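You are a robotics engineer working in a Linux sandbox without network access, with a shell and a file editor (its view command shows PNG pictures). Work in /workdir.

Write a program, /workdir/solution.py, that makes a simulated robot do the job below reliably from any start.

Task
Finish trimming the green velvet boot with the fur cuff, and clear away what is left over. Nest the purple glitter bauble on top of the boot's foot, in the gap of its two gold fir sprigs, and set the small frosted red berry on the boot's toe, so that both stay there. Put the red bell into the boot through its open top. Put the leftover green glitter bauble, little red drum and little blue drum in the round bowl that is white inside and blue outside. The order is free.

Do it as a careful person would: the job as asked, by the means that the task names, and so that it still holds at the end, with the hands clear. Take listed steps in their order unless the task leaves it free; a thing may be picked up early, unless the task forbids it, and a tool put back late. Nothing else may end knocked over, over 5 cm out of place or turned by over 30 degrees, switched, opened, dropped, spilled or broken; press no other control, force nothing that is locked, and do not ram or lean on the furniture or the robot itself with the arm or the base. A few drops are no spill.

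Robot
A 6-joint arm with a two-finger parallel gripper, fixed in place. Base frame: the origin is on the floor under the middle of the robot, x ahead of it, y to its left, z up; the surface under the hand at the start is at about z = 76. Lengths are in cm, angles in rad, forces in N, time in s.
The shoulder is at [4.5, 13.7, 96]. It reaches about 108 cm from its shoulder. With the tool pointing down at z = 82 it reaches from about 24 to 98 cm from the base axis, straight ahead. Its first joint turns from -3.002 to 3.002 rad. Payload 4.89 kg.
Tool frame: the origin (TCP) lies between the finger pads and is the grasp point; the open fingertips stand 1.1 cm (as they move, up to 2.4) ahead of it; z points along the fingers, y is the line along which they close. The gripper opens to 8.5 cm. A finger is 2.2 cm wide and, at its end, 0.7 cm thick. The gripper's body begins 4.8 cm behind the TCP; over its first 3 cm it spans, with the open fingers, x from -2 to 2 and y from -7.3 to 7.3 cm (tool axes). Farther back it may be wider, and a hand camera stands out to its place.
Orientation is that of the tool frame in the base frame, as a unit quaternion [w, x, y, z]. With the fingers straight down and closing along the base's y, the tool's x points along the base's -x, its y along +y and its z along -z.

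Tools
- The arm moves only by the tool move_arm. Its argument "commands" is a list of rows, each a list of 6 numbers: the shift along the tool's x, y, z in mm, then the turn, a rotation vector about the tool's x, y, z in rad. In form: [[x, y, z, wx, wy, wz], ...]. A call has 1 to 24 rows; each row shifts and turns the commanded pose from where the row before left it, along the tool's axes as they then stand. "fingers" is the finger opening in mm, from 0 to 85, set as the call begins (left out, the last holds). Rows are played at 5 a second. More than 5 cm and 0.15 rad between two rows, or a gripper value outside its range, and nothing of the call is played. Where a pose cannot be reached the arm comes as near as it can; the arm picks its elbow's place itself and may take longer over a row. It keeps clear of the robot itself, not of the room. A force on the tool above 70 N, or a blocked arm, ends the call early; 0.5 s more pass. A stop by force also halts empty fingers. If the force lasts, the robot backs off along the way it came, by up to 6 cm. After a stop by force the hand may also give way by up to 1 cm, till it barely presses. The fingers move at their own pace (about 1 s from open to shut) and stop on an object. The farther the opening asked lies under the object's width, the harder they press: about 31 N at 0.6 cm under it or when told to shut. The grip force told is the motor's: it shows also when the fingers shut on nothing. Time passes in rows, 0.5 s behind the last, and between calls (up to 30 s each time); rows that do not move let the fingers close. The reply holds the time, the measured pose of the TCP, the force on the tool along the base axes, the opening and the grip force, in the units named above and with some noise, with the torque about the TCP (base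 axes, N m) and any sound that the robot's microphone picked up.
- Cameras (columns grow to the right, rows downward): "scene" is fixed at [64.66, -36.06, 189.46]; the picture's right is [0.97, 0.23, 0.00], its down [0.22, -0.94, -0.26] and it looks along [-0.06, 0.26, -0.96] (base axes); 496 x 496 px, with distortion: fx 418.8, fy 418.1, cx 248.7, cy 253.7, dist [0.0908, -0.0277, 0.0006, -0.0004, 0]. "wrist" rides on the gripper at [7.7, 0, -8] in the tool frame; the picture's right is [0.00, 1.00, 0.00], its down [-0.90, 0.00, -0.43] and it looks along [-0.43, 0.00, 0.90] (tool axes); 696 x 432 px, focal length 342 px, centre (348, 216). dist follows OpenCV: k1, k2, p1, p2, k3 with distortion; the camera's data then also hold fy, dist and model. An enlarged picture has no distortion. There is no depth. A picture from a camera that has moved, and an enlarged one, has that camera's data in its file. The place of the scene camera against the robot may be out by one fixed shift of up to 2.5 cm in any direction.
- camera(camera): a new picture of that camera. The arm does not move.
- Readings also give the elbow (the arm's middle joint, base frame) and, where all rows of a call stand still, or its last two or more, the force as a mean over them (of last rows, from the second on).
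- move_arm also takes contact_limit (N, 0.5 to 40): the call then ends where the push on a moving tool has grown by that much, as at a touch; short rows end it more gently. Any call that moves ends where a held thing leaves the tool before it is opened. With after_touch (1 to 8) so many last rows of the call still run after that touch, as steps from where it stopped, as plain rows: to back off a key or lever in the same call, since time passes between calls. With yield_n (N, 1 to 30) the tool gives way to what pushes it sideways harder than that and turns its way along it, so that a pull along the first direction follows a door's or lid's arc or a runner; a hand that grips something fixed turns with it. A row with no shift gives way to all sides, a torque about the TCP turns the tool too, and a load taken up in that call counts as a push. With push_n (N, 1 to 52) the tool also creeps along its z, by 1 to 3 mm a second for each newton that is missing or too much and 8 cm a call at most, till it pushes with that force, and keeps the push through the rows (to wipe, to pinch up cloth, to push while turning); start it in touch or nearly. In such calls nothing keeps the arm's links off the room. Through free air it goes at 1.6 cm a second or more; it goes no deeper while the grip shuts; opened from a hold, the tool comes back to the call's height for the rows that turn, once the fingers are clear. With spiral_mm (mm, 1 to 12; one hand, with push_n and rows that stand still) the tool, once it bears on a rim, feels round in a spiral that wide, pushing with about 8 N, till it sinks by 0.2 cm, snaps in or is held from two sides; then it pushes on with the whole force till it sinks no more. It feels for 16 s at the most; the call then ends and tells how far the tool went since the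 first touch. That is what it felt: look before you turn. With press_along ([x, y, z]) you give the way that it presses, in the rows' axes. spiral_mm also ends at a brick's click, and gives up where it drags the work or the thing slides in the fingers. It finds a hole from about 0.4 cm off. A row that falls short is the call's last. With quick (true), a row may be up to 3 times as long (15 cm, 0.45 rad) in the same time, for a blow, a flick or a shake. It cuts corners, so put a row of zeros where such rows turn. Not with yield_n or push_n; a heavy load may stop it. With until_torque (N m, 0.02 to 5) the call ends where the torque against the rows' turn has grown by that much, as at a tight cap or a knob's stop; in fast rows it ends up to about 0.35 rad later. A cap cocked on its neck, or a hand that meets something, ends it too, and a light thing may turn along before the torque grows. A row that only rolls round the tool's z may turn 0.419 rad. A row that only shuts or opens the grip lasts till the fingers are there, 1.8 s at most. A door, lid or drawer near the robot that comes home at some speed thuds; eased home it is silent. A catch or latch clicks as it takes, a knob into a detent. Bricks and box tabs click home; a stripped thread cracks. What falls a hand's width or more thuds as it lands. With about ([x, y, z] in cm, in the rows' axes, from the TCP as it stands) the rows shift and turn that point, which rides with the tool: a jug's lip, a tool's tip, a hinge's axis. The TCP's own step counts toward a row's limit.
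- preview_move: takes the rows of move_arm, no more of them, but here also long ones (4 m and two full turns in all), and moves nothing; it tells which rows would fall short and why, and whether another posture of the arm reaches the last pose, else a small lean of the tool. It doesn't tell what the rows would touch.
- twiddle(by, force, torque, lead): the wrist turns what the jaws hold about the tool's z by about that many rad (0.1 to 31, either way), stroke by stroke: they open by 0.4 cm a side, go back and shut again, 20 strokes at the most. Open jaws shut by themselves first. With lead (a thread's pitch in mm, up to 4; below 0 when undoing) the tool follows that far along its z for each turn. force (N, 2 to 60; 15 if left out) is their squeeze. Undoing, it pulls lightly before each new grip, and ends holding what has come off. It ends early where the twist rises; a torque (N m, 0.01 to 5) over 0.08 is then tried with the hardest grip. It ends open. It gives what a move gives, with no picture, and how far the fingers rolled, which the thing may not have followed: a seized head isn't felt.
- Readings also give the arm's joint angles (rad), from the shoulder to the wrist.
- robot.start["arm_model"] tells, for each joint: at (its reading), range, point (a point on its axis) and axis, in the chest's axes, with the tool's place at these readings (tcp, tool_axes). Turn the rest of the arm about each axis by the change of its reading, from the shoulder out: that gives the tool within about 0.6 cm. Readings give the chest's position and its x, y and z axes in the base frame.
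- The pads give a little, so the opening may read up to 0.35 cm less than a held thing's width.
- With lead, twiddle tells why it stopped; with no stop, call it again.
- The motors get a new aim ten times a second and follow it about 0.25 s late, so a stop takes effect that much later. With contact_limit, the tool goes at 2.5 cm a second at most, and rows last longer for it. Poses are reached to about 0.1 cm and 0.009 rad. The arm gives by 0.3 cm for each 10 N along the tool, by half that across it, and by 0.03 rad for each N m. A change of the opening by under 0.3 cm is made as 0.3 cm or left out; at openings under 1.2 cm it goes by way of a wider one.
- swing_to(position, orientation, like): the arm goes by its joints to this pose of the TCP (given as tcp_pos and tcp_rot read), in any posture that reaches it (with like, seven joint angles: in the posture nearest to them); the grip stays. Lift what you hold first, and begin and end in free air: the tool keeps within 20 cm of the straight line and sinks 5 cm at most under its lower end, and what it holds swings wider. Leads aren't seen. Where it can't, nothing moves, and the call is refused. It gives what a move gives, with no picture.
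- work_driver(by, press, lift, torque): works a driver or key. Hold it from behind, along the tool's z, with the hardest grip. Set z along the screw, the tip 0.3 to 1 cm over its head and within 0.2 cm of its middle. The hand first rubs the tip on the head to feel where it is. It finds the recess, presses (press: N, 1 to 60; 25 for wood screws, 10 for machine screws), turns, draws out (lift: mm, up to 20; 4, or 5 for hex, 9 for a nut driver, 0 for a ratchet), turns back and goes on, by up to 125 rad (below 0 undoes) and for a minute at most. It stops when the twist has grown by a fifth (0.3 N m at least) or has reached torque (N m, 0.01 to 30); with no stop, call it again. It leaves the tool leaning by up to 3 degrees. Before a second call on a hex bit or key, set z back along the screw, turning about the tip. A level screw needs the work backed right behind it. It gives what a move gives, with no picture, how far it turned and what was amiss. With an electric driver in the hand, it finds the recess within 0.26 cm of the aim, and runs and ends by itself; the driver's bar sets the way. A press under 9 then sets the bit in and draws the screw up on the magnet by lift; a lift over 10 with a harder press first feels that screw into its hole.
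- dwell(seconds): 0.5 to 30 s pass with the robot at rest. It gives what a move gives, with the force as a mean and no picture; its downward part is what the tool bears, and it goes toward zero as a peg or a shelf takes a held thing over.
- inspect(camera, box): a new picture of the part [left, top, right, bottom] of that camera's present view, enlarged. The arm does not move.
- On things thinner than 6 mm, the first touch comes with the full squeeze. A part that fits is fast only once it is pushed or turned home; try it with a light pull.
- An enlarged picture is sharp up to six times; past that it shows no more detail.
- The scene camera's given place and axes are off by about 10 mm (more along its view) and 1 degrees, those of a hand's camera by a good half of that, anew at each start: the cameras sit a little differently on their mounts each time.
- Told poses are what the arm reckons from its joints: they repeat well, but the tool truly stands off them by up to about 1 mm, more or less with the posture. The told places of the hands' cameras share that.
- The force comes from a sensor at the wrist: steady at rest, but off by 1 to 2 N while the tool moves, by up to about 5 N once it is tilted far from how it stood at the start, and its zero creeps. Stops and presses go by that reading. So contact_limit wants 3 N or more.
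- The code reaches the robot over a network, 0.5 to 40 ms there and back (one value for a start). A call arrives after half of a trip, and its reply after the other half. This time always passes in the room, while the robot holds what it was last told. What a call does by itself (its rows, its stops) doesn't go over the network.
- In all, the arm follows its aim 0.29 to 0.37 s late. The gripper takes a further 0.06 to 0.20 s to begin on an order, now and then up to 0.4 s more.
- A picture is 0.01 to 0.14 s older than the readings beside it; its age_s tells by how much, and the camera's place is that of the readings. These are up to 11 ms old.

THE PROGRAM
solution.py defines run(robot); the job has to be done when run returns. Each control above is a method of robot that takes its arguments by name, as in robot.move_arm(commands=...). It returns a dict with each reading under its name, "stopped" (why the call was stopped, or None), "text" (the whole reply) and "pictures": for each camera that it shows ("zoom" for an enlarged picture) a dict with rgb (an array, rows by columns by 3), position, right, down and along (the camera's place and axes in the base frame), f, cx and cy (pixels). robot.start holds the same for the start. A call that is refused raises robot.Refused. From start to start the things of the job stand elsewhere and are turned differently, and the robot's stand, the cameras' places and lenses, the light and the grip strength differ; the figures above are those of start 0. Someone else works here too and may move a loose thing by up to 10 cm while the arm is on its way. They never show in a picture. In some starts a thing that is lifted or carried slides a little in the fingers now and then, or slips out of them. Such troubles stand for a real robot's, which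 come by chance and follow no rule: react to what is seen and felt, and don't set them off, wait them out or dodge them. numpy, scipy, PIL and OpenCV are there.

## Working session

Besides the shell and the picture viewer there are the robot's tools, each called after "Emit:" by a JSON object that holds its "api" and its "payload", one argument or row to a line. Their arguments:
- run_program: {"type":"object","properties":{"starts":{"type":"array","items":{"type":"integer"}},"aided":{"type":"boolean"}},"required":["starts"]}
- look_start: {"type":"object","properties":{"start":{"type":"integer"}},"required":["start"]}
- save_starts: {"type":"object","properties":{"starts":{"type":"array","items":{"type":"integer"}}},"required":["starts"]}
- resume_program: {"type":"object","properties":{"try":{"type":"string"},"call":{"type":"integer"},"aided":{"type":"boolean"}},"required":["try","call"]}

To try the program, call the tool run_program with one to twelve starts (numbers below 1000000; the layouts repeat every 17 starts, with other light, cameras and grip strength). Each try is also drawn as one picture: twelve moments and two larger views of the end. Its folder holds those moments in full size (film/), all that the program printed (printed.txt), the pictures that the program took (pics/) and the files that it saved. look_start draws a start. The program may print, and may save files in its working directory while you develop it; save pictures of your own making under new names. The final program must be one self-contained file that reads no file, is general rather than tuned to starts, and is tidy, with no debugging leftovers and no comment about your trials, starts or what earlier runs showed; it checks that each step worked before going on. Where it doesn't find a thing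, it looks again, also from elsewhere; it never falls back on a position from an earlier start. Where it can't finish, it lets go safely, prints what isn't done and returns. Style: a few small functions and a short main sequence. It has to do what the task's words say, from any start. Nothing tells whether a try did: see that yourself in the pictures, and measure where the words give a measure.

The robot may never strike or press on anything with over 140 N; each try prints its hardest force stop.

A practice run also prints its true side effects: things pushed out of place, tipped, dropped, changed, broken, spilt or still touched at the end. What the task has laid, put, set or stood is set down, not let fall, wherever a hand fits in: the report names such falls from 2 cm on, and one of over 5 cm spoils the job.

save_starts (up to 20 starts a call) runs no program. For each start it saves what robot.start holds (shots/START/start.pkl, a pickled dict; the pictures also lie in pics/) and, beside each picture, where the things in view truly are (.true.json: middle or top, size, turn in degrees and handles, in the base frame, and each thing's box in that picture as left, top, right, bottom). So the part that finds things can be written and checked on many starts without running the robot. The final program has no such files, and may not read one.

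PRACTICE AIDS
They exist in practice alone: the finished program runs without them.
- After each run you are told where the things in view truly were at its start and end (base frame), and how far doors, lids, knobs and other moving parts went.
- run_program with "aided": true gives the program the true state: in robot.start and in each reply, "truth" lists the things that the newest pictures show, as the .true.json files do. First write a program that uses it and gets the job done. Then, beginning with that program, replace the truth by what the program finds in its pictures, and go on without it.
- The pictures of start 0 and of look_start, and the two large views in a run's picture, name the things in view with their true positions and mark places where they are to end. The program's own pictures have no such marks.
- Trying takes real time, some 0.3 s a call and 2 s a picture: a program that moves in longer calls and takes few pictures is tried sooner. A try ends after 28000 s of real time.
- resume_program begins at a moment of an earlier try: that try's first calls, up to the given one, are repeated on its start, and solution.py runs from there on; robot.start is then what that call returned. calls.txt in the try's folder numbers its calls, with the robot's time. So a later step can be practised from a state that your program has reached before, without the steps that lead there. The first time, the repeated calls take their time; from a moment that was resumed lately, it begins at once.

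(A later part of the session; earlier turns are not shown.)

View /workdir/view/scenes0.png

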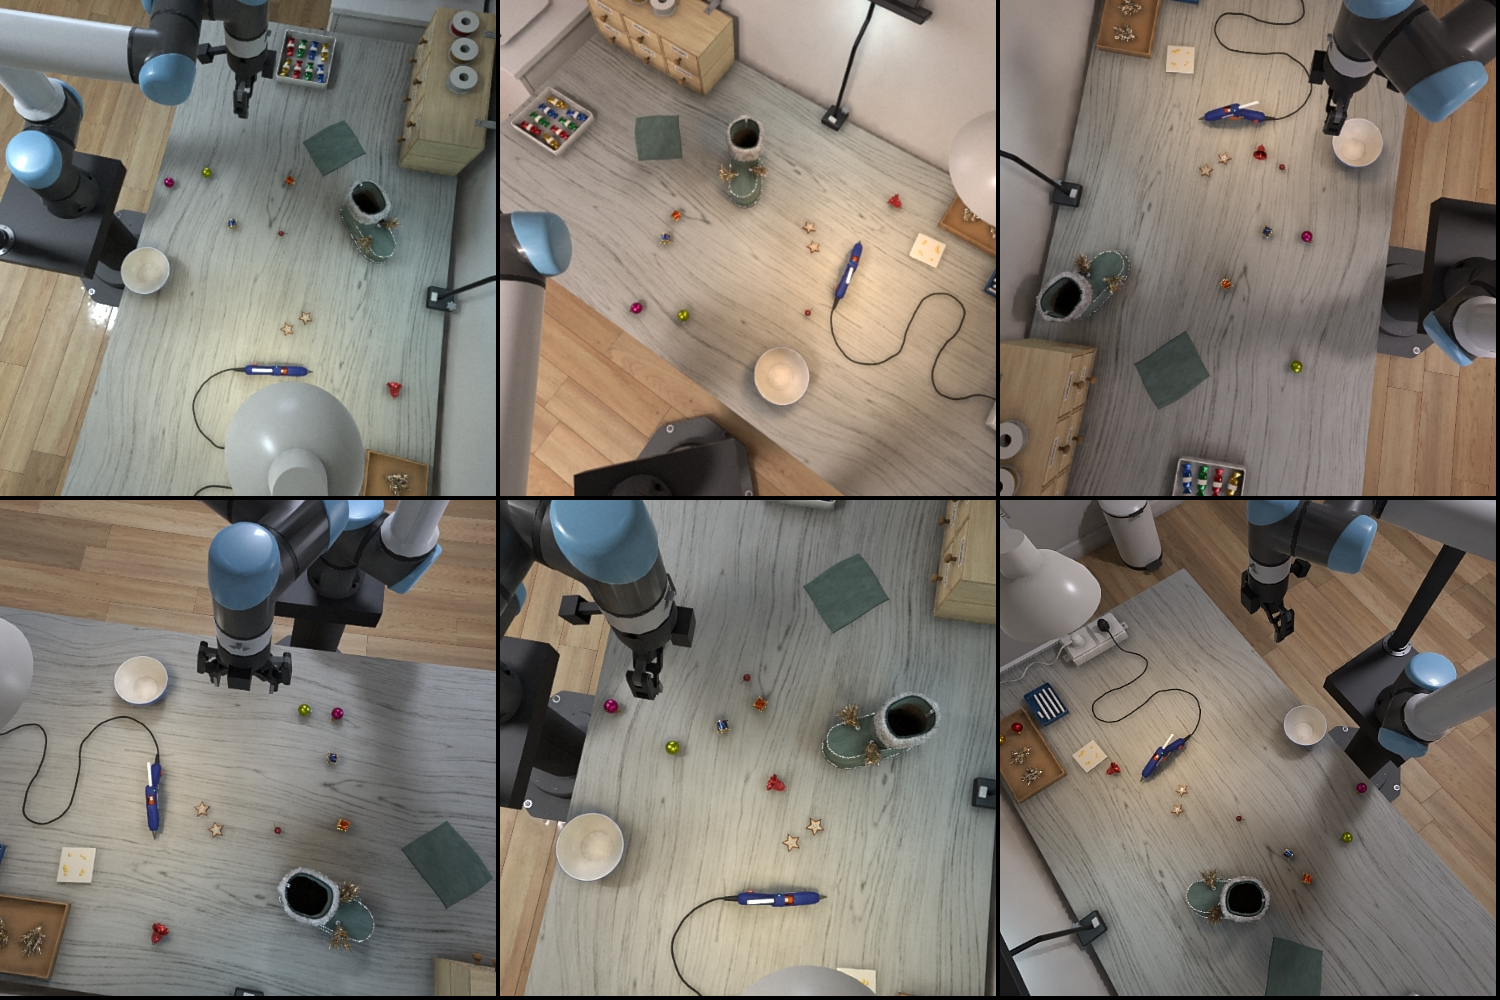

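View /workdir/view/scenes1.png

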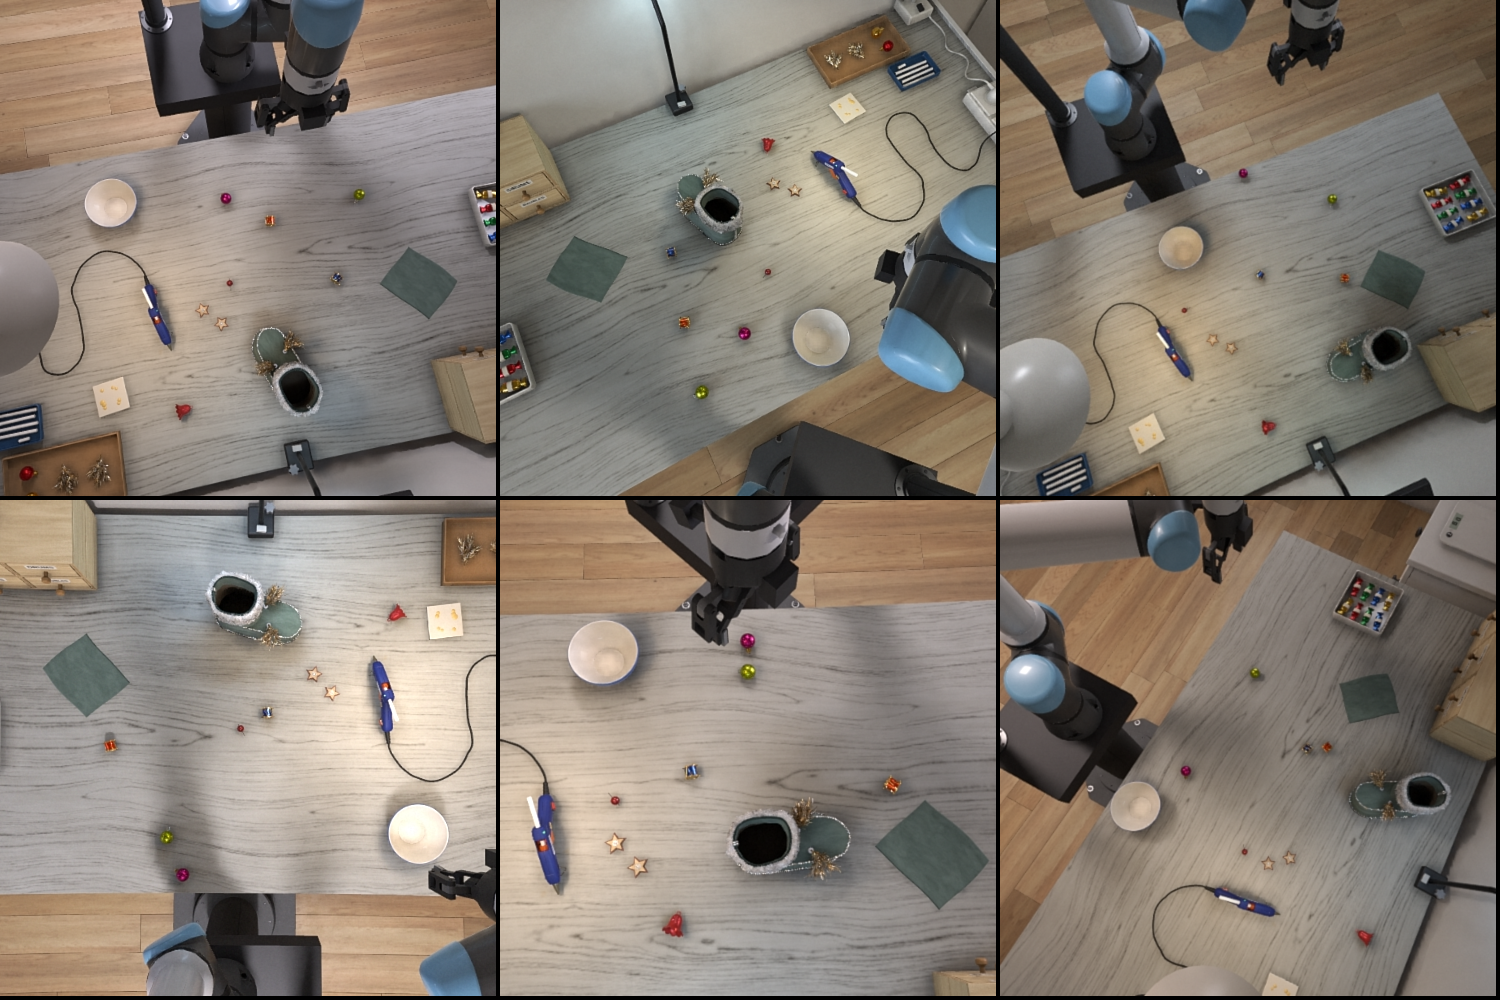

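View /workdir/view/scenes2.png

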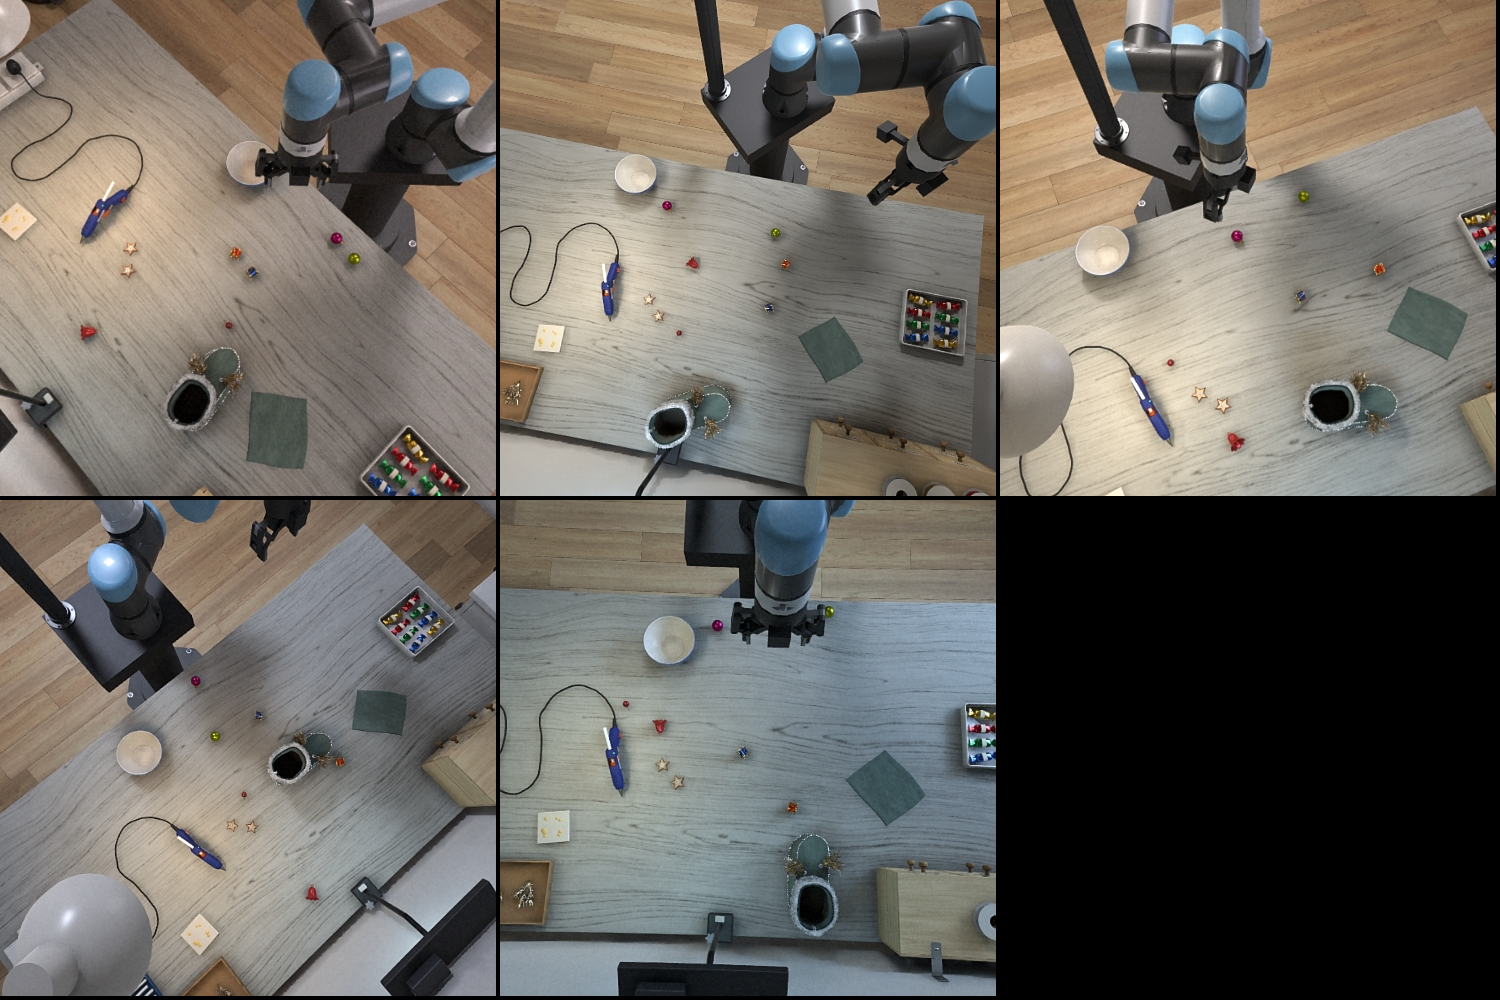

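```bash
cd /workdir && mkdir -p dev && cat > dev/motion.py <<'EOF'
import numpy as np, cv2, pickle, time
from scipy.spatial.transform import Rotation as Rot

def pose_of(r):
    w,x,y,z=r['tcp_rot']
    return np.array(r['tcp_pos'],float), Rot.from_quat([x,y,z,w]).as_matrix()

def down(yaw, lean=0.0, towards=0.0):
    """tool pointing down; -x of the tool along yaw; tip leaning by lean towards heading"""
    R=Rot.from_euler('z',yaw).as_matrix()@np.diag([-1.,1,-1])
    ax=np.array([np.sin(towards),-np.cos(towards),0])
    return Rot.from_rotvec(ax*lean).as_matrix()@R

class Arm:
    def __init__(s,robot):
        s.robot=robot; s.r=robot.start
    def rows(s,p0,R0,p1,R1,step=4.5,turn=0.14):
        rv=Rot.from_matrix(R0.T@R1).as_rotvec()
        n=max(1,int(np.ceil(max(np.linalg.norm(p1-p0)/step,np.linalg.norm(rv)/turn))))
        out=[];R=R0
        for i in range(n):
            out.append([*(10*R.T@(p1-p0)/n),*(rv/n)])
            R=R@Rot.from_rotvec(rv/n).as_matrix()
        return [[float(v) for v in r] for r in out]
    def go(s,p,R,step=4.5,**kw):
        p0,R0=pose_of(s.r)
        rows=s.rows(p0,R0,np.array(p,float),R,step)
        for i in range(0,len(rows),24):
            s.r=s.robot.move_arm(commands=rows[i:i+24],**kw)
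            if s.r['stopped']: print('STOP',s.r['stopped']); break
        return s.r
EOF
cat dev/motion.py > solution.py; cat >> solution.py <<'EOF'

def run(robot):
    a=Arm(robot)
    T={t['name']:t for t in robot.start['truth']}
    print([k for k in dir(robot) if not k.startswith('_')])
    b=T['velvet boot ornament']; c=np.array(b['centre']); yaw=np.radians(b['yaw'])
    u=np.array([np.cos(yaw),np.sin(yaw),0]); v=np.array([-u[1],u[0],0])
    shots=[]
    def snap(name,box=None):
        r=robot.camera(camera='wrist') if box is None else robot.inspect(camera='wrist',box=box)
        print(name,r['text'], {k:(p['rgb'].shape,p['f']) for k,p in r['pictures'].items()})
        shots.append((name,r))
    def aim(target,R,dist):
        along=R@np.array([-0.43,0,0.903])
        return target-along*dist-R@np.array([7.7,0,-8])
    gap=np.array(T['gap between the sprigs']['top'])
    R=down(0); r=a.go([70,0,108],R); print(r['text'], list(r.keys()), list(r.get('pictures',{}).keys()))
    R=down(0,-0.44,0); a.go(aim(c,R,35),R); snap('top'); snap('topz',[228,120,468,312])
    h=yaw+np.pi
    R=down(h); a.go(aim(gap,R,26),R); snap('front'); snap('frontz',[268,150,428,282])
    R=down(h,0.6,h); a.go(aim(gap,R,24),R); snap('front2'); snap('front2z',[268,150,428,282])
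    a.go([65,0,108],down(h))
    h=yaw+np.pi*1.5
    R=down(h); a.go(aim(gap,R,28),R); snap('side'); snap('sidez',[268,150,428,282])
    R=down(h,0.75,h); a.go(aim(gap,R,26),R); snap('side2'); snap('side2z',[238,120,458,282])
    a.go([65,0,108],down(0))
    for t in robot.start['truth']:
        if t['name'] in('glitter bauble','frosted craft berry','drum ornament','bell ornament','cereal bowl'):
            p=np.array(t['centre']); R=down(0)
            a.go(aim(p,R,22)*[1,1,0]+[0,0,100],R)
            a.go(aim(p,R,22),R); snap(t['name'],[298,176,398,256] if 'bowl' not in t['name'] else None)
            a.go(aim(p,R,22)*[1,1,0]+[0,0,100],R)
    pickle.dump(shots,open('shots.pkl','wb'))
EOF
```

```text
(no output)
```

Emit:
{"api": "run_program", "payload": {
  "starts": [4],
  "aided": true
}}

```text
start 4: the program ran to its end; ended at 51 s after 46 calls; force stops 0; side effects: none; picture: runs/002_start4/film.png
truly, at the start (base frame, cm): glitter bauble middle [31.1, 2.3, 77.5], turned -21.0 degrees; gap between the sprigs top [82.0, 2.6, 82.0], turned -154.0 degrees; frosted craft berry middle [57.6, 13.3, 76.8], turned -126.0 degrees; boot toe top [79.1, 1.8, 82.0], turned -154.0 degrees; bell ornament middle [67.8, -8.3, 77.7], turned -14.0 degrees; velvet boot ornament middle [85.6, 4.6, 82.6], turned -154.0 degrees; drum ornament middle [61.6, 8.1, 77.3], turned 156.0 degrees; cereal bowl middle [34.0, -26.4, 78.7], turned -63.0 degrees; drum ornament middle [54.5, 2.1, 77.3], turned 112.0 degrees; glitter bauble middle [45.2, -3.9, 77.5], turned 70.0 degrees
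truly, at the end (base frame, cm): glitter bauble middle [31.1, 2.3, 77.5], turned -21.0 degrees; gap between the sprigs top [82.0, 2.6, 82.0], turned -154.0 degrees; frosted craft berry middle [57.6, 13.3, 76.8], turned -126.0 degrees; boot toe top [79.1, 1.8, 82.0], turned -154.0 degrees; bell ornament middle [67.8, -8.3, 77.7], turned -14.0 degrees; velvet boot ornament middle [85.6, 4.6, 82.6], turned -154.0 degrees; drum ornament middle [61.6, 8.1, 77.3], turned 156.0 degrees; cereal bowl middle [34.0, -26.4, 78.7], turned -63.0 degrees; drum ornament middle [54.5, 2.1, 77.3], turned 112.0 degrees; glitter bauble middle [45.2, -3.9, 77.5], turned 70.0 degrees; wooden star middle [72.2, -19.4, 76.5], turned -170.0 degrees; glue gun switch middle [65.6, -30.1, 78.2], turned to 12.0 degrees (shut -12.0, open 12.0); hot glue stick middle [69.7, -30.7, 83.4], turned 11.0 degrees; gold fir sprig middle [79.5, 6.3, 83.4], turned -154.0 degrees; wooden star middle [76.5, -15.4, 76.5], turned -158.0 degrees; glue gun middle [70.8, -30.5, 80.0], turned 11.0 degrees
truly, parts that move: fill light switch turns from -12 (shut) to 12 (open) degrees: 12 at the start, 12 to 12 on the way, 12 at the end; glue gun feed collar slides from 0 (shut) to 4 (open) mm: -0 at the start, -0 to -0 on the way, -0 at the end; glue gun switch turns from -12 (shut) to 12 (open) degrees: 12 at the start, 12 to 12 on the way, 12 at the end
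['Refused', 'start']
time: 1.9
tcp_pos: [70.03, 0.05, 107.96]
tcp_rot: [-0.002, 0.0, 1.0, 0.0]
ft_force: [-0.1, -0.1, 0.5]
torque: [0.0, -0.03, 0.01]
opening: 8.52
gripper_force: 0.1
joint angles: [-0.209, 0.328, 0.0, 1.347, 1.672, 1.571, -0.211]
elbow: [19.5, -2.19, 136.2]
joints allow a turn about the tool's z of: [3.142, -2.793]
chest position: [0.01, -0.0, 96.01]
chest axes: [[1.0, 0.0, -0.0001], [0.0, 1.0, 0.0], [0.0001, 0.0, 1.0]] ['stopped', 'text', 'time', 'tcp_pos', 'tcp_rot', 'ft_force', 'torque', 'opening', 'gripper_force', 'joint angles', 'elbow', "joints allow a turn about the tool's z of", 'chest position', 'chest axes', 'truth', 'pictures'] []
top taken {'wrist': ((432, 696, 3), 342.3)}
topz 2.25 times; it has an f, cx and cy of its own {'zoom': ((432, 696, 3), 770.1)}
front taken {'wrist': ((432, 696, 3), 342.3)}
frontz 3.27 times; it has an f, cx and cy of its own {'zoom': ((432, 696, 3), 1120.2)}
front2 taken {'wrist': ((432, 696, 3), 342.3)}
front2z 3.27 times; it has an f, cx and cy of its own {'zoom': ((432, 696, 3), 1120.2)}
side taken {'wrist': ((432, 696, 3), 342.3)}
sidez 3.27 times; it has an f, cx and cy of its own {'zoom': ((432, 696, 3), 1120.2)}
side2 taken {'wrist': ((432, 696, 3), 342.3)}
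side2z 2.67 times; it has an f, cx and cy of its own {'zoom': ((432, 696, 3), 912.7)}
glitter bauble 5.40 times; it has an f, cx and cy of its own {'zoom': ((432, 696, 3), 1848.3)}
frosted craft berry 5.40 times; it has an f, cx and cy of its own {'zoom': ((432, 696, 3), 1848.3)}
bell ornament 5.40 times; it has an f, cx and cy of its own {'zoom': ((432, 696, 3), 1848.3)}
drum ornament 5.40 times; it has an f, cx and cy of its own {'zoom': ((432, 696, 3), 1848.3)}
cereal bowl taken {'wrist': ((432, 696, 3), 342.3)}
drum ornament 5.40 times; it has an f, cx and cy of its own {'zoom': ((432, 696, 3), 1848.3)}
glitter bauble 5.40 times; it has an f, cx and cy of its own {'zoom': ((432, 696, 3), 1848.3)}
```

```bash
cd /workdir && ls -R runs/002_start4 | head -80; cat runs/002_start4/calls.txt | head -20; cat > dev/mont.py <<'EOF'
import sys
from PIL import Image
def mont(files,out,cols=2,scale=1.0):
    ims=[Image.open(f).convert('RGB') if isinstance(f,str) else Image.fromarray(f) for f in files]
    ims=[i.resize((int(i.width*scale),int(i.height*scale)),Image.LANCZOS) if scale!=1 else i for i in ims]
    w=max(i.width for i in ims);h=max(i.height for i in ims)
    M=Image.new('RGB',(w*cols,h*((len(ims)+cols-1)//cols)))
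    for k,i in enumerate(ims): M.paste(i,((k%cols)*w,(k//cols)*h))
    M.save(out)
if __name__=='__main__':
    mont(sys.argv[4:],sys.argv[1],int(sys.argv[2]),float(sys.argv[3]))
EOF
python3 -c "
import pickle,sys
sys.path.insert(0,'dev')
from mont import mont
S=pickle.load(open('runs/002_start4/shots.pkl','rb'))
ims=[list(r['pictures'].values())[0]['rgb'] for n,r in S]
mont(ims[:6],'view/a.png');mont(ims[6:10],'view/b.png');mont(ims[10:],'view/c.png',3,0.7)
print({k:v for k,v in S[1][1]['pictures']['zoom'].items() if k!='rgb'})
"
```

```text
runs/002_start4:
calls.txt
film
film.png
pics
printed.txt
shots.pkl
solution.py

runs/002_start4/film:
00_0s.png
01_6s.png
02_12s.png
03_12s.png
04_18s.png
05_25s.png
06_30s.png
07_36s.png
08_41s.png
09_41s.png
10_47s.png
11_51s.png

runs/002_start4/pics:
000_scene.json
000_scene.png
000_wrist.json
000_wrist.png
003_wrist.json
003_wrist.png
004_zoom.json
004_zoom.png
007_wrist.json
007_wrist.png
008_zoom.json
008_zoom.png
010_wrist.json
010_wrist.png
011_zoom.json
011_zoom.png
015_wrist.json
015_wrist.png
016_zoom.json
016_zoom.png
018_wrist.json
018_wrist.png
019_zoom.json
019_zoom.png
024_zoom.json
024_zoom.png
029_zoom.json
029_zoom.png
034_zoom.json
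034_zoom.png
039_zoom.json
039_zoom.png
044_wrist.json
044_wrist.png
048_zoom.json
048_zoom.png
053_zoom.json
053_zoom.png
1 1.9 s move_arm
2 3.8 s move_arm
3 3.8 s camera
4 3.8 s inspect
5 5.7 s move_arm
6 5.7 s camera
7 5.7 s inspect
8 7.3 s move_arm
9 7.3 s camera
10 7.3 s inspect
11 9.1 s move_arm
12 12.1 s move_arm
13 12.1 s camera
14 12.1 s inspect
15 13.9 s move_arm
16 13.9 s camera
17 13.9 s inspect
18 17.6 s move_arm
19 20.0 s move_arm
20 21.2 s move_arm
{'position': array([ 77.35,   2.96, 117.33]), 'right': array([-6.e-04,  1.e+00, -1.e-03]), 'down': array([9.867e-01, 8.000e-04, 1.625e-01]), 'along': array([ 1.625e-01, -9.000e-04, -9.867e-01]), 'f': 770.1, 'cx': 348.0, 'cy': 216.0, 'age_s': 0.014}
```

View /workdir/view/a.png

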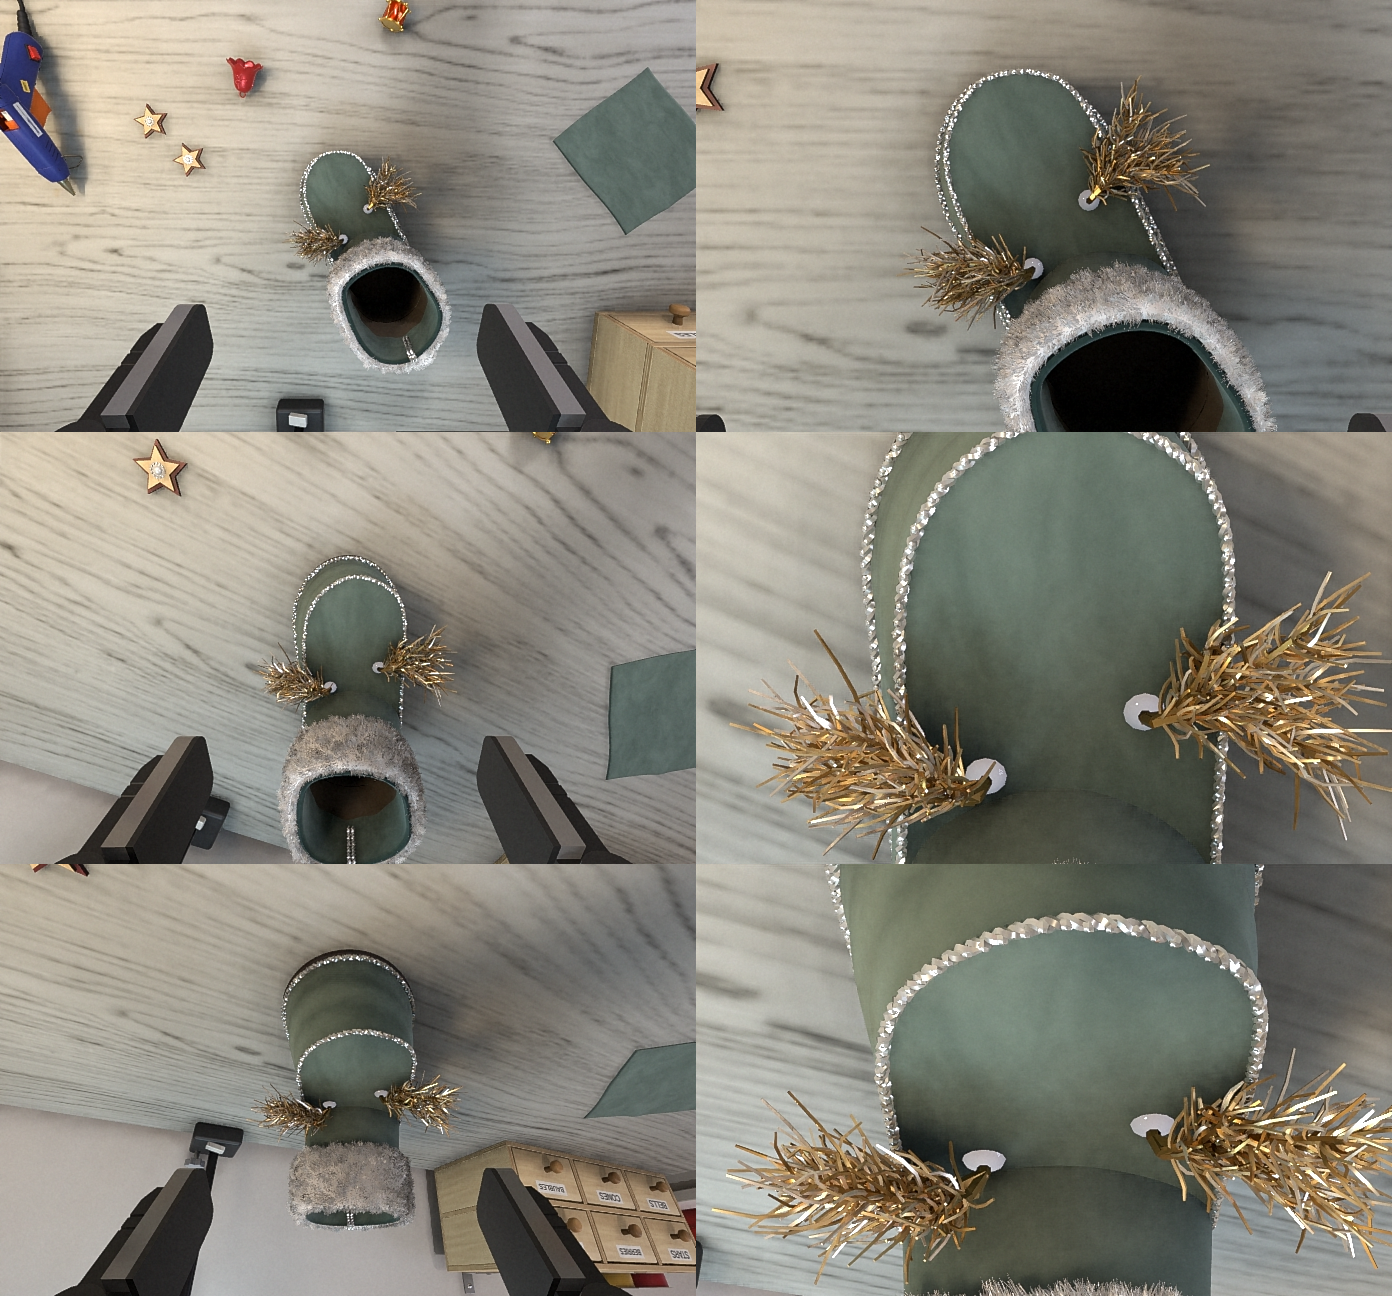

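View /workdir/view/b.png

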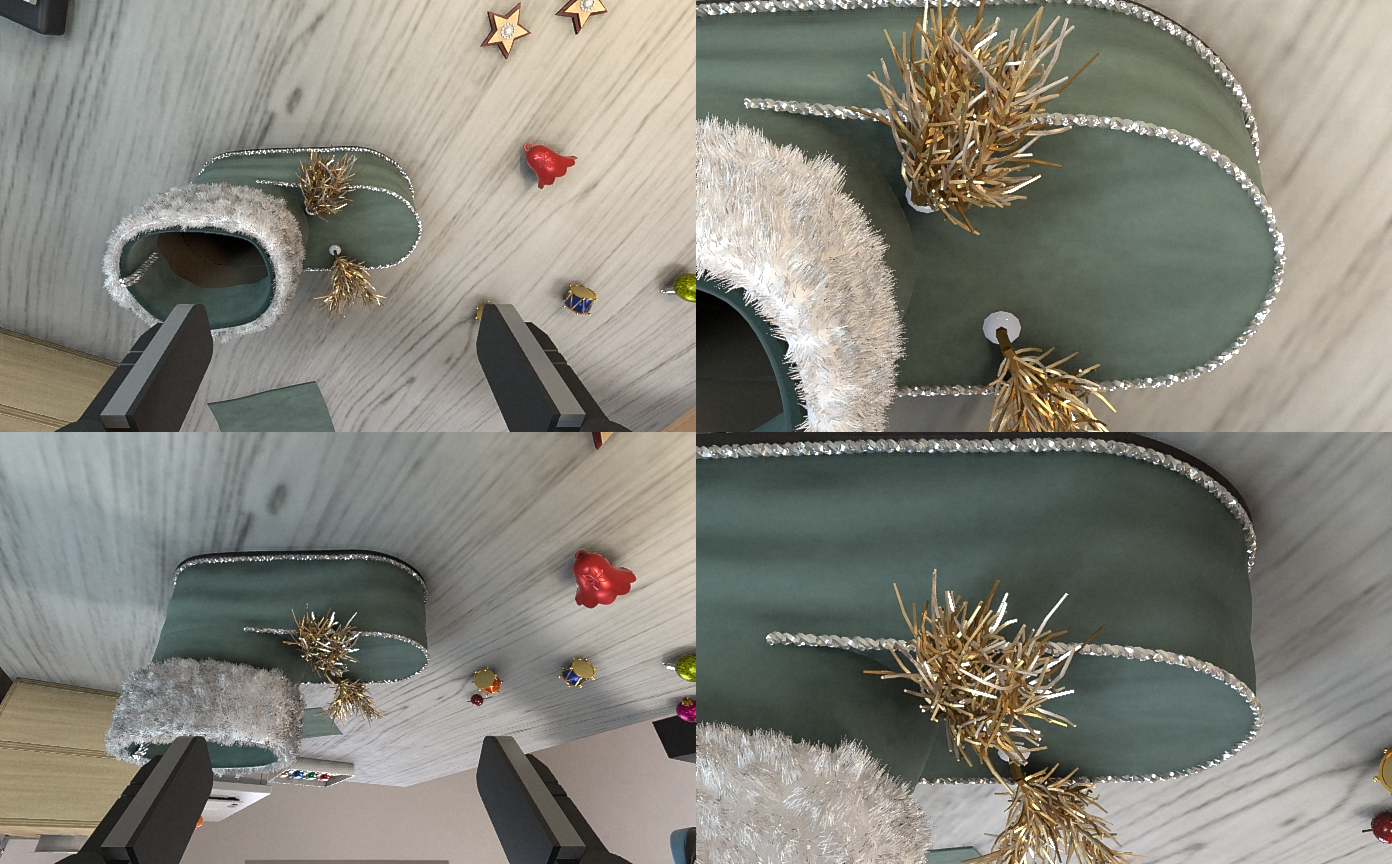

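View /workdir/view/c.png

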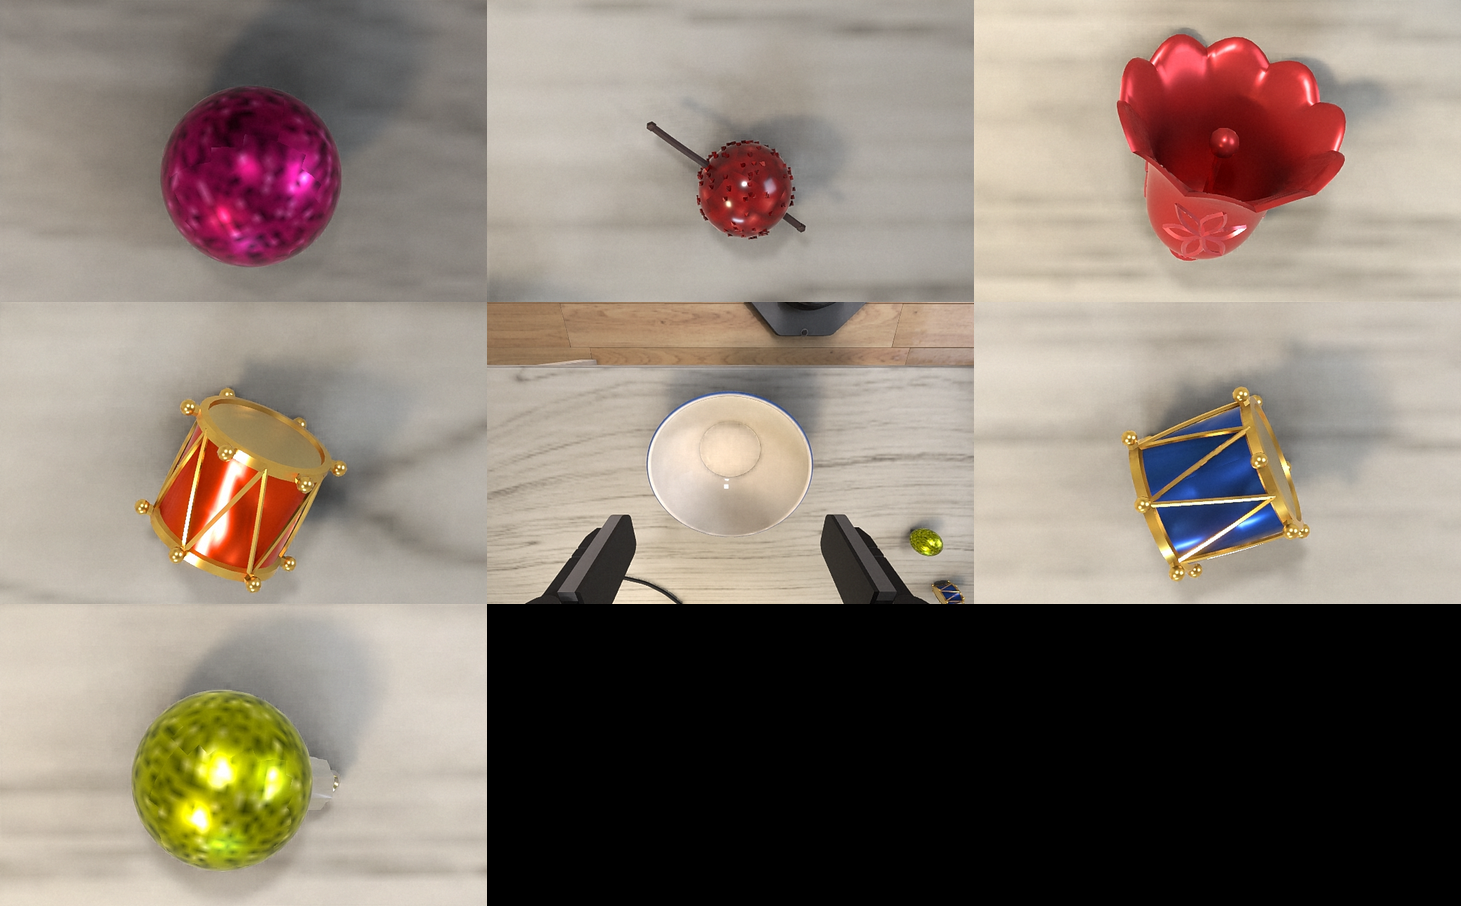

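```bash
cd /workdir && cat > dev/cal0.py <<'EOF'
import pickle, numpy as np, cv2, itertools, json
from scipy.spatial.transform import Rotation as Rot
from scipy.optimize import least_squares
S=pickle.load(open('runs/002_start4/shots.pkl','rb'))
st=pickle.load(open('shots/4/start.pkl','rb'))
P=[r['pictures']['wrist'] for n,r in S if 'wrist' in r['pictures']]+[st['pictures']['wrist']]
def cam(p,c):
    R=np.array([p['right'],p['down'],p['along']]).T
    return p['position']+R@c[:3], R@Rot.from_rotvec(c[3:6]).as_matrix()
def ground(p,uv,z,c,fs=1):
    o,R=cam(p,c); d=np.c_[(uv[:,0]-p['cx'])/p['f']/fs,(uv[:,1]-p['cy'])/p['f']/fs,np.ones(len(uv))]@R.T
    return o+d*((z-o[2])/d[:,2])[:,None]
def proj(p,X,c):
    o,R=cam(p,c); q=(X-o)@R
    return np.c_[q[:,0]/q[:,2]*p['f']+p['cx'],q[:,1]/q[:,2]*p['f']+p['cy']]
if __name__=='__main__':
    sift=cv2.SIFT_create(contrastThreshold=0.01)
    F=[sift.detectAndCompute(cv2.cvtColor(p['rgb'],cv2.COLOR_RGB2GRAY),None) for p in P]
    M=[]
    for i,j in itertools.combinations(range(len(P)),2):
        m=cv2.BFMatcher().knnMatch(F[i][1],F[j][1],k=2)
        m=[a for a,b in m if a.distance<0.8*b.distance]
        a=np.array([F[i][0][k.queryIdx].pt for k in m]);b=np.array([F[j][0][k.trainIdx].pt for k in m])
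        d=np.linalg.norm(ground(P[i],a,76,np.zeros(6))-ground(P[j],b,76,np.zeros(6)),axis=1)
        k=d<2.5; print(i,j,len(m),k.sum())
        if k.sum()>4: M.append((i,j,a[k],b[k]))
    for mode in range(4):
        def res(x):
            z=76+(x[6] if mode>0 else 0); fs=1+(x[7] if mode>1 else 0); off=x[8] if mode>2 else 0
            return np.concatenate([(ground(P[i],a+off,z,x,fs)-ground(P[j],b+off,z,x,fs))[:,:2].ravel() for i,j,a,b in M]+[x[6:]*0.001])
        x=np.zeros(9)
        for sc in(0.5,0.1,0.05): x=least_squares(res,x,loss='cauchy',f_scale=sc).x
        r=res(x); print(mode,x.round(4),np.degrees(x[3:6]).round(2),np.median(abs(r)),len(r))
        if mode==0: np.save('dev/c4.npy',x[:6])
EOF
python3 dev/cal0.py
```

```text
0 1 476 355
0 2 153 35
0 3 363 241
0 4 134 19
0 5 108 0
0 6 223 79
1 2 213 114
1 3 256 175
1 4 146 31
1 5 93 0
1 6 153 56
2 3 96 23
2 4 102 17
2 5 79 0
2 6 86 10
3 4 199 92
3 5 128 0
3 6 142 46
4 5 75 0
4 6 93 7
5 6 110 39
0 [ 1.057e-01 -3.607e-01  7.206e-01  8.200e-03  6.000e-04  1.900e-03
  0.000e+00  0.000e+00  0.000e+00] [0.47 0.04 0.11] 0.037753978398704646 2681
1 [ 0.0895 -0.2951  0.6688  0.0091  0.0009  0.0019  0.0729  0.      0.    ] [0.52 0.05 0.11] 0.03176759418421682 2681
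2 [ 0.0953 -0.3123  0.6353  0.0087  0.0007  0.0021  0.0599  0.0016  0.    ] [0.5  0.04 0.12] 0.03193665056756245 2681
3 [ 8.200e-02 -3.188e-01  6.496e-01  9.400e-03  2.000e-04  2.400e-03
  5.840e-02  1.600e-03  3.137e-01] [0.54 0.01 0.14] 0.03136449434509103 2681
```

```bash
cd /workdir && cat > dev/boot0.py <<'EOF'
import sys; sys.path.insert(0,'dev')
from cal0 import *
from mont import mont
c=np.array([0.0895,-0.2951,0.6688,0.0091,0.0009,0.0019])
D={n:list(r['pictures'].values())[0] for n,r in S[:10]}
C=np.array([85.6,4.6,0]); yaw=np.radians(-154); U=np.array([np.cos(yaw),np.sin(yaw),0]);V=np.array([-U[1],U[0],0])
def rect(p,z,u0=-12,u1=12,v0=-7,v1=7,s=28):
    uu,vv=np.meshgrid(np.arange(u0,u1,1/s),np.arange(v1,v0,-1/s))
    X=C+uu.reshape(-1,1)*U+vv.reshape(-1,1)*V+[0,0,z]
    q=proj(p,X,c).astype(np.float32).reshape(*uu.shape,2)
    im=cv2.remap(p['rgb'],q[...,0],q[...,1],cv2.INTER_CUBIC)
    for u in range(u0,u1+1):
        for v in range(v0,v1+1):
            cv2.circle(im,(int((u-u0)*s),int((v1-v)*s)),2 if (u%5==0 or v==0) else 1,(255,0,0) if (u==0 or v==0) else (0,255,255),-1)
    return im
def rectv(p,v,u0=-12,u1=12,z0=75,z1=91,s=28):
    uu,zz=np.meshgrid(np.arange(u0,u1,1/s),np.arange(z1,z0,-1/s))
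    X=C+uu.reshape(-1,1)*U+v*V+zz.reshape(-1,1)*[0,0,1]
    q=proj(p,X,c).astype(np.float32).reshape(*uu.shape,2)
    im=cv2.remap(p['rgb'],q[...,0],q[...,1],cv2.INTER_CUBIC)
    for u in range(u0,u1+1):
        for z in range(z0,z1+1):
            cv2.circle(im,(int((u-u0)*s),int((z1-z)*s)),2 if (u%5==0 or z%5==0) else 1,(255,0,0) if (u==0 or z==82) else (0,255,255),-1)
    return im
if __name__=='__main__':
    mont([rect(D['top'],82.1),rect(D['front'],82.1),rect(D['side'],82.1),rect(D['top'],89),rect(D['front'],89),rect(D['side'],89)],'view/a.png')
EOF
python3 dev/boot0.py
```

```text
(no output)
```

View /workdir/view/a.png

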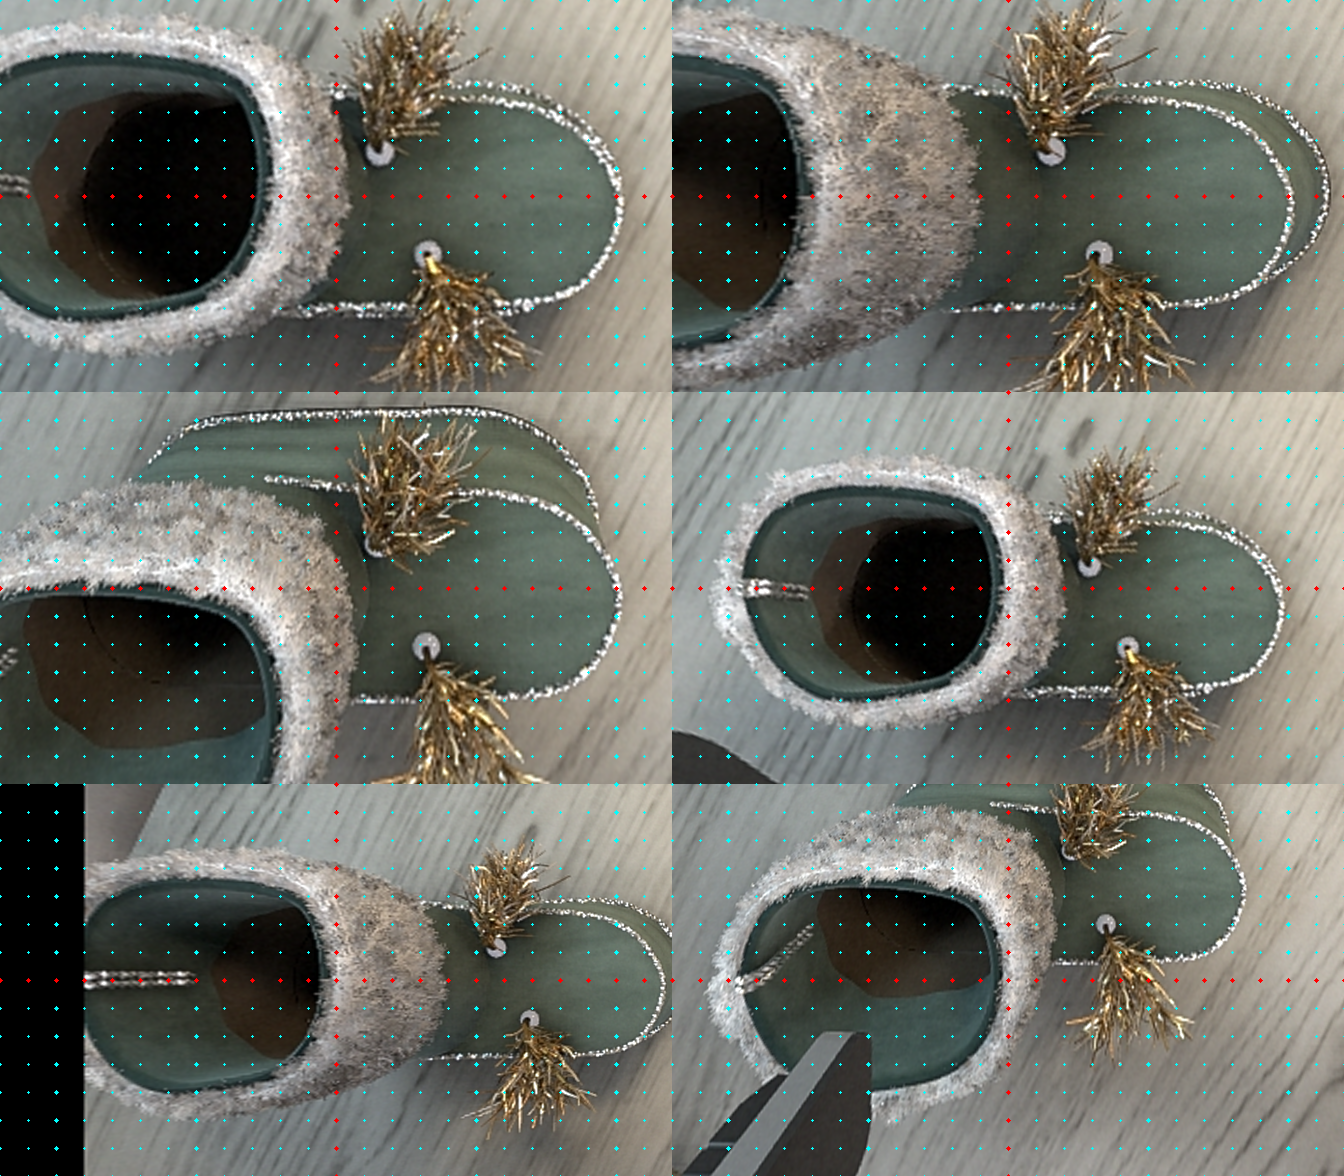

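```bash
cd /workdir && cat > dev/boot1.py <<'EOF'
import sys; sys.path.insert(0,'dev')
from boot0 import *
def rectu(p,u,v0=-12,v1=12,z0=75,z1=91,s=28):
    vv,zz=np.meshgrid(np.arange(v0,v1,1/s),np.arange(z1,z0,-1/s))
    X=C+vv.reshape(-1,1)*V+u*U+zz.reshape(-1,1)*[0,0,1]
    q=proj(p,X,c).astype(np.float32).reshape(*vv.shape,2)
    im=cv2.remap(p['rgb'],q[...,0],q[...,1],cv2.INTER_CUBIC)
    for u in range(v0,v1+1):
        for z in range(z0,z1+1):
            cv2.circle(im,(int((u-v0)*s),int((z1-z)*s)),2 if (u%5==0 or z%5==0) else 1,(255,0,0) if (u==0 or z==82) else (0,255,255),-1)
    return im
mont([rectv(D['side2'],0),rectv(D['side2'],3.8),rectu(D['front2'],3),rectu(D['front2'],0.5)],'view/a.png')
EOF
python3 dev/boot1.py; python3 - <<'EOF'
import json,numpy as np
G=[];T=[]
for s in range(17):
    t={x['name']:x for x in json.load(open(f'/workdir/shots/{s}/pics/000_scene.true.json'))['things']}
    b=t['velvet boot ornament'];y=np.radians(b['yaw']);R=np.array([[np.cos(y),np.sin(y)],[-np.sin(y),np.cos(y)]])
    G.append(R@(np.array(t['gap between the sprigs']['top'])-b['centre'])[:2]);T.append(R@(np.array(t['boot toe']['top'])-b['centre'])[:2])
print(np.mean(G,0),np.std(G,0),np.mean(T,0),np.std(T,0))
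EOF
```

```text
[4.10341866 0.19514679] [0.02851765 0.04971438] [ 7.02478151 -0.40327977] [0.03613446 0.05666003]
```

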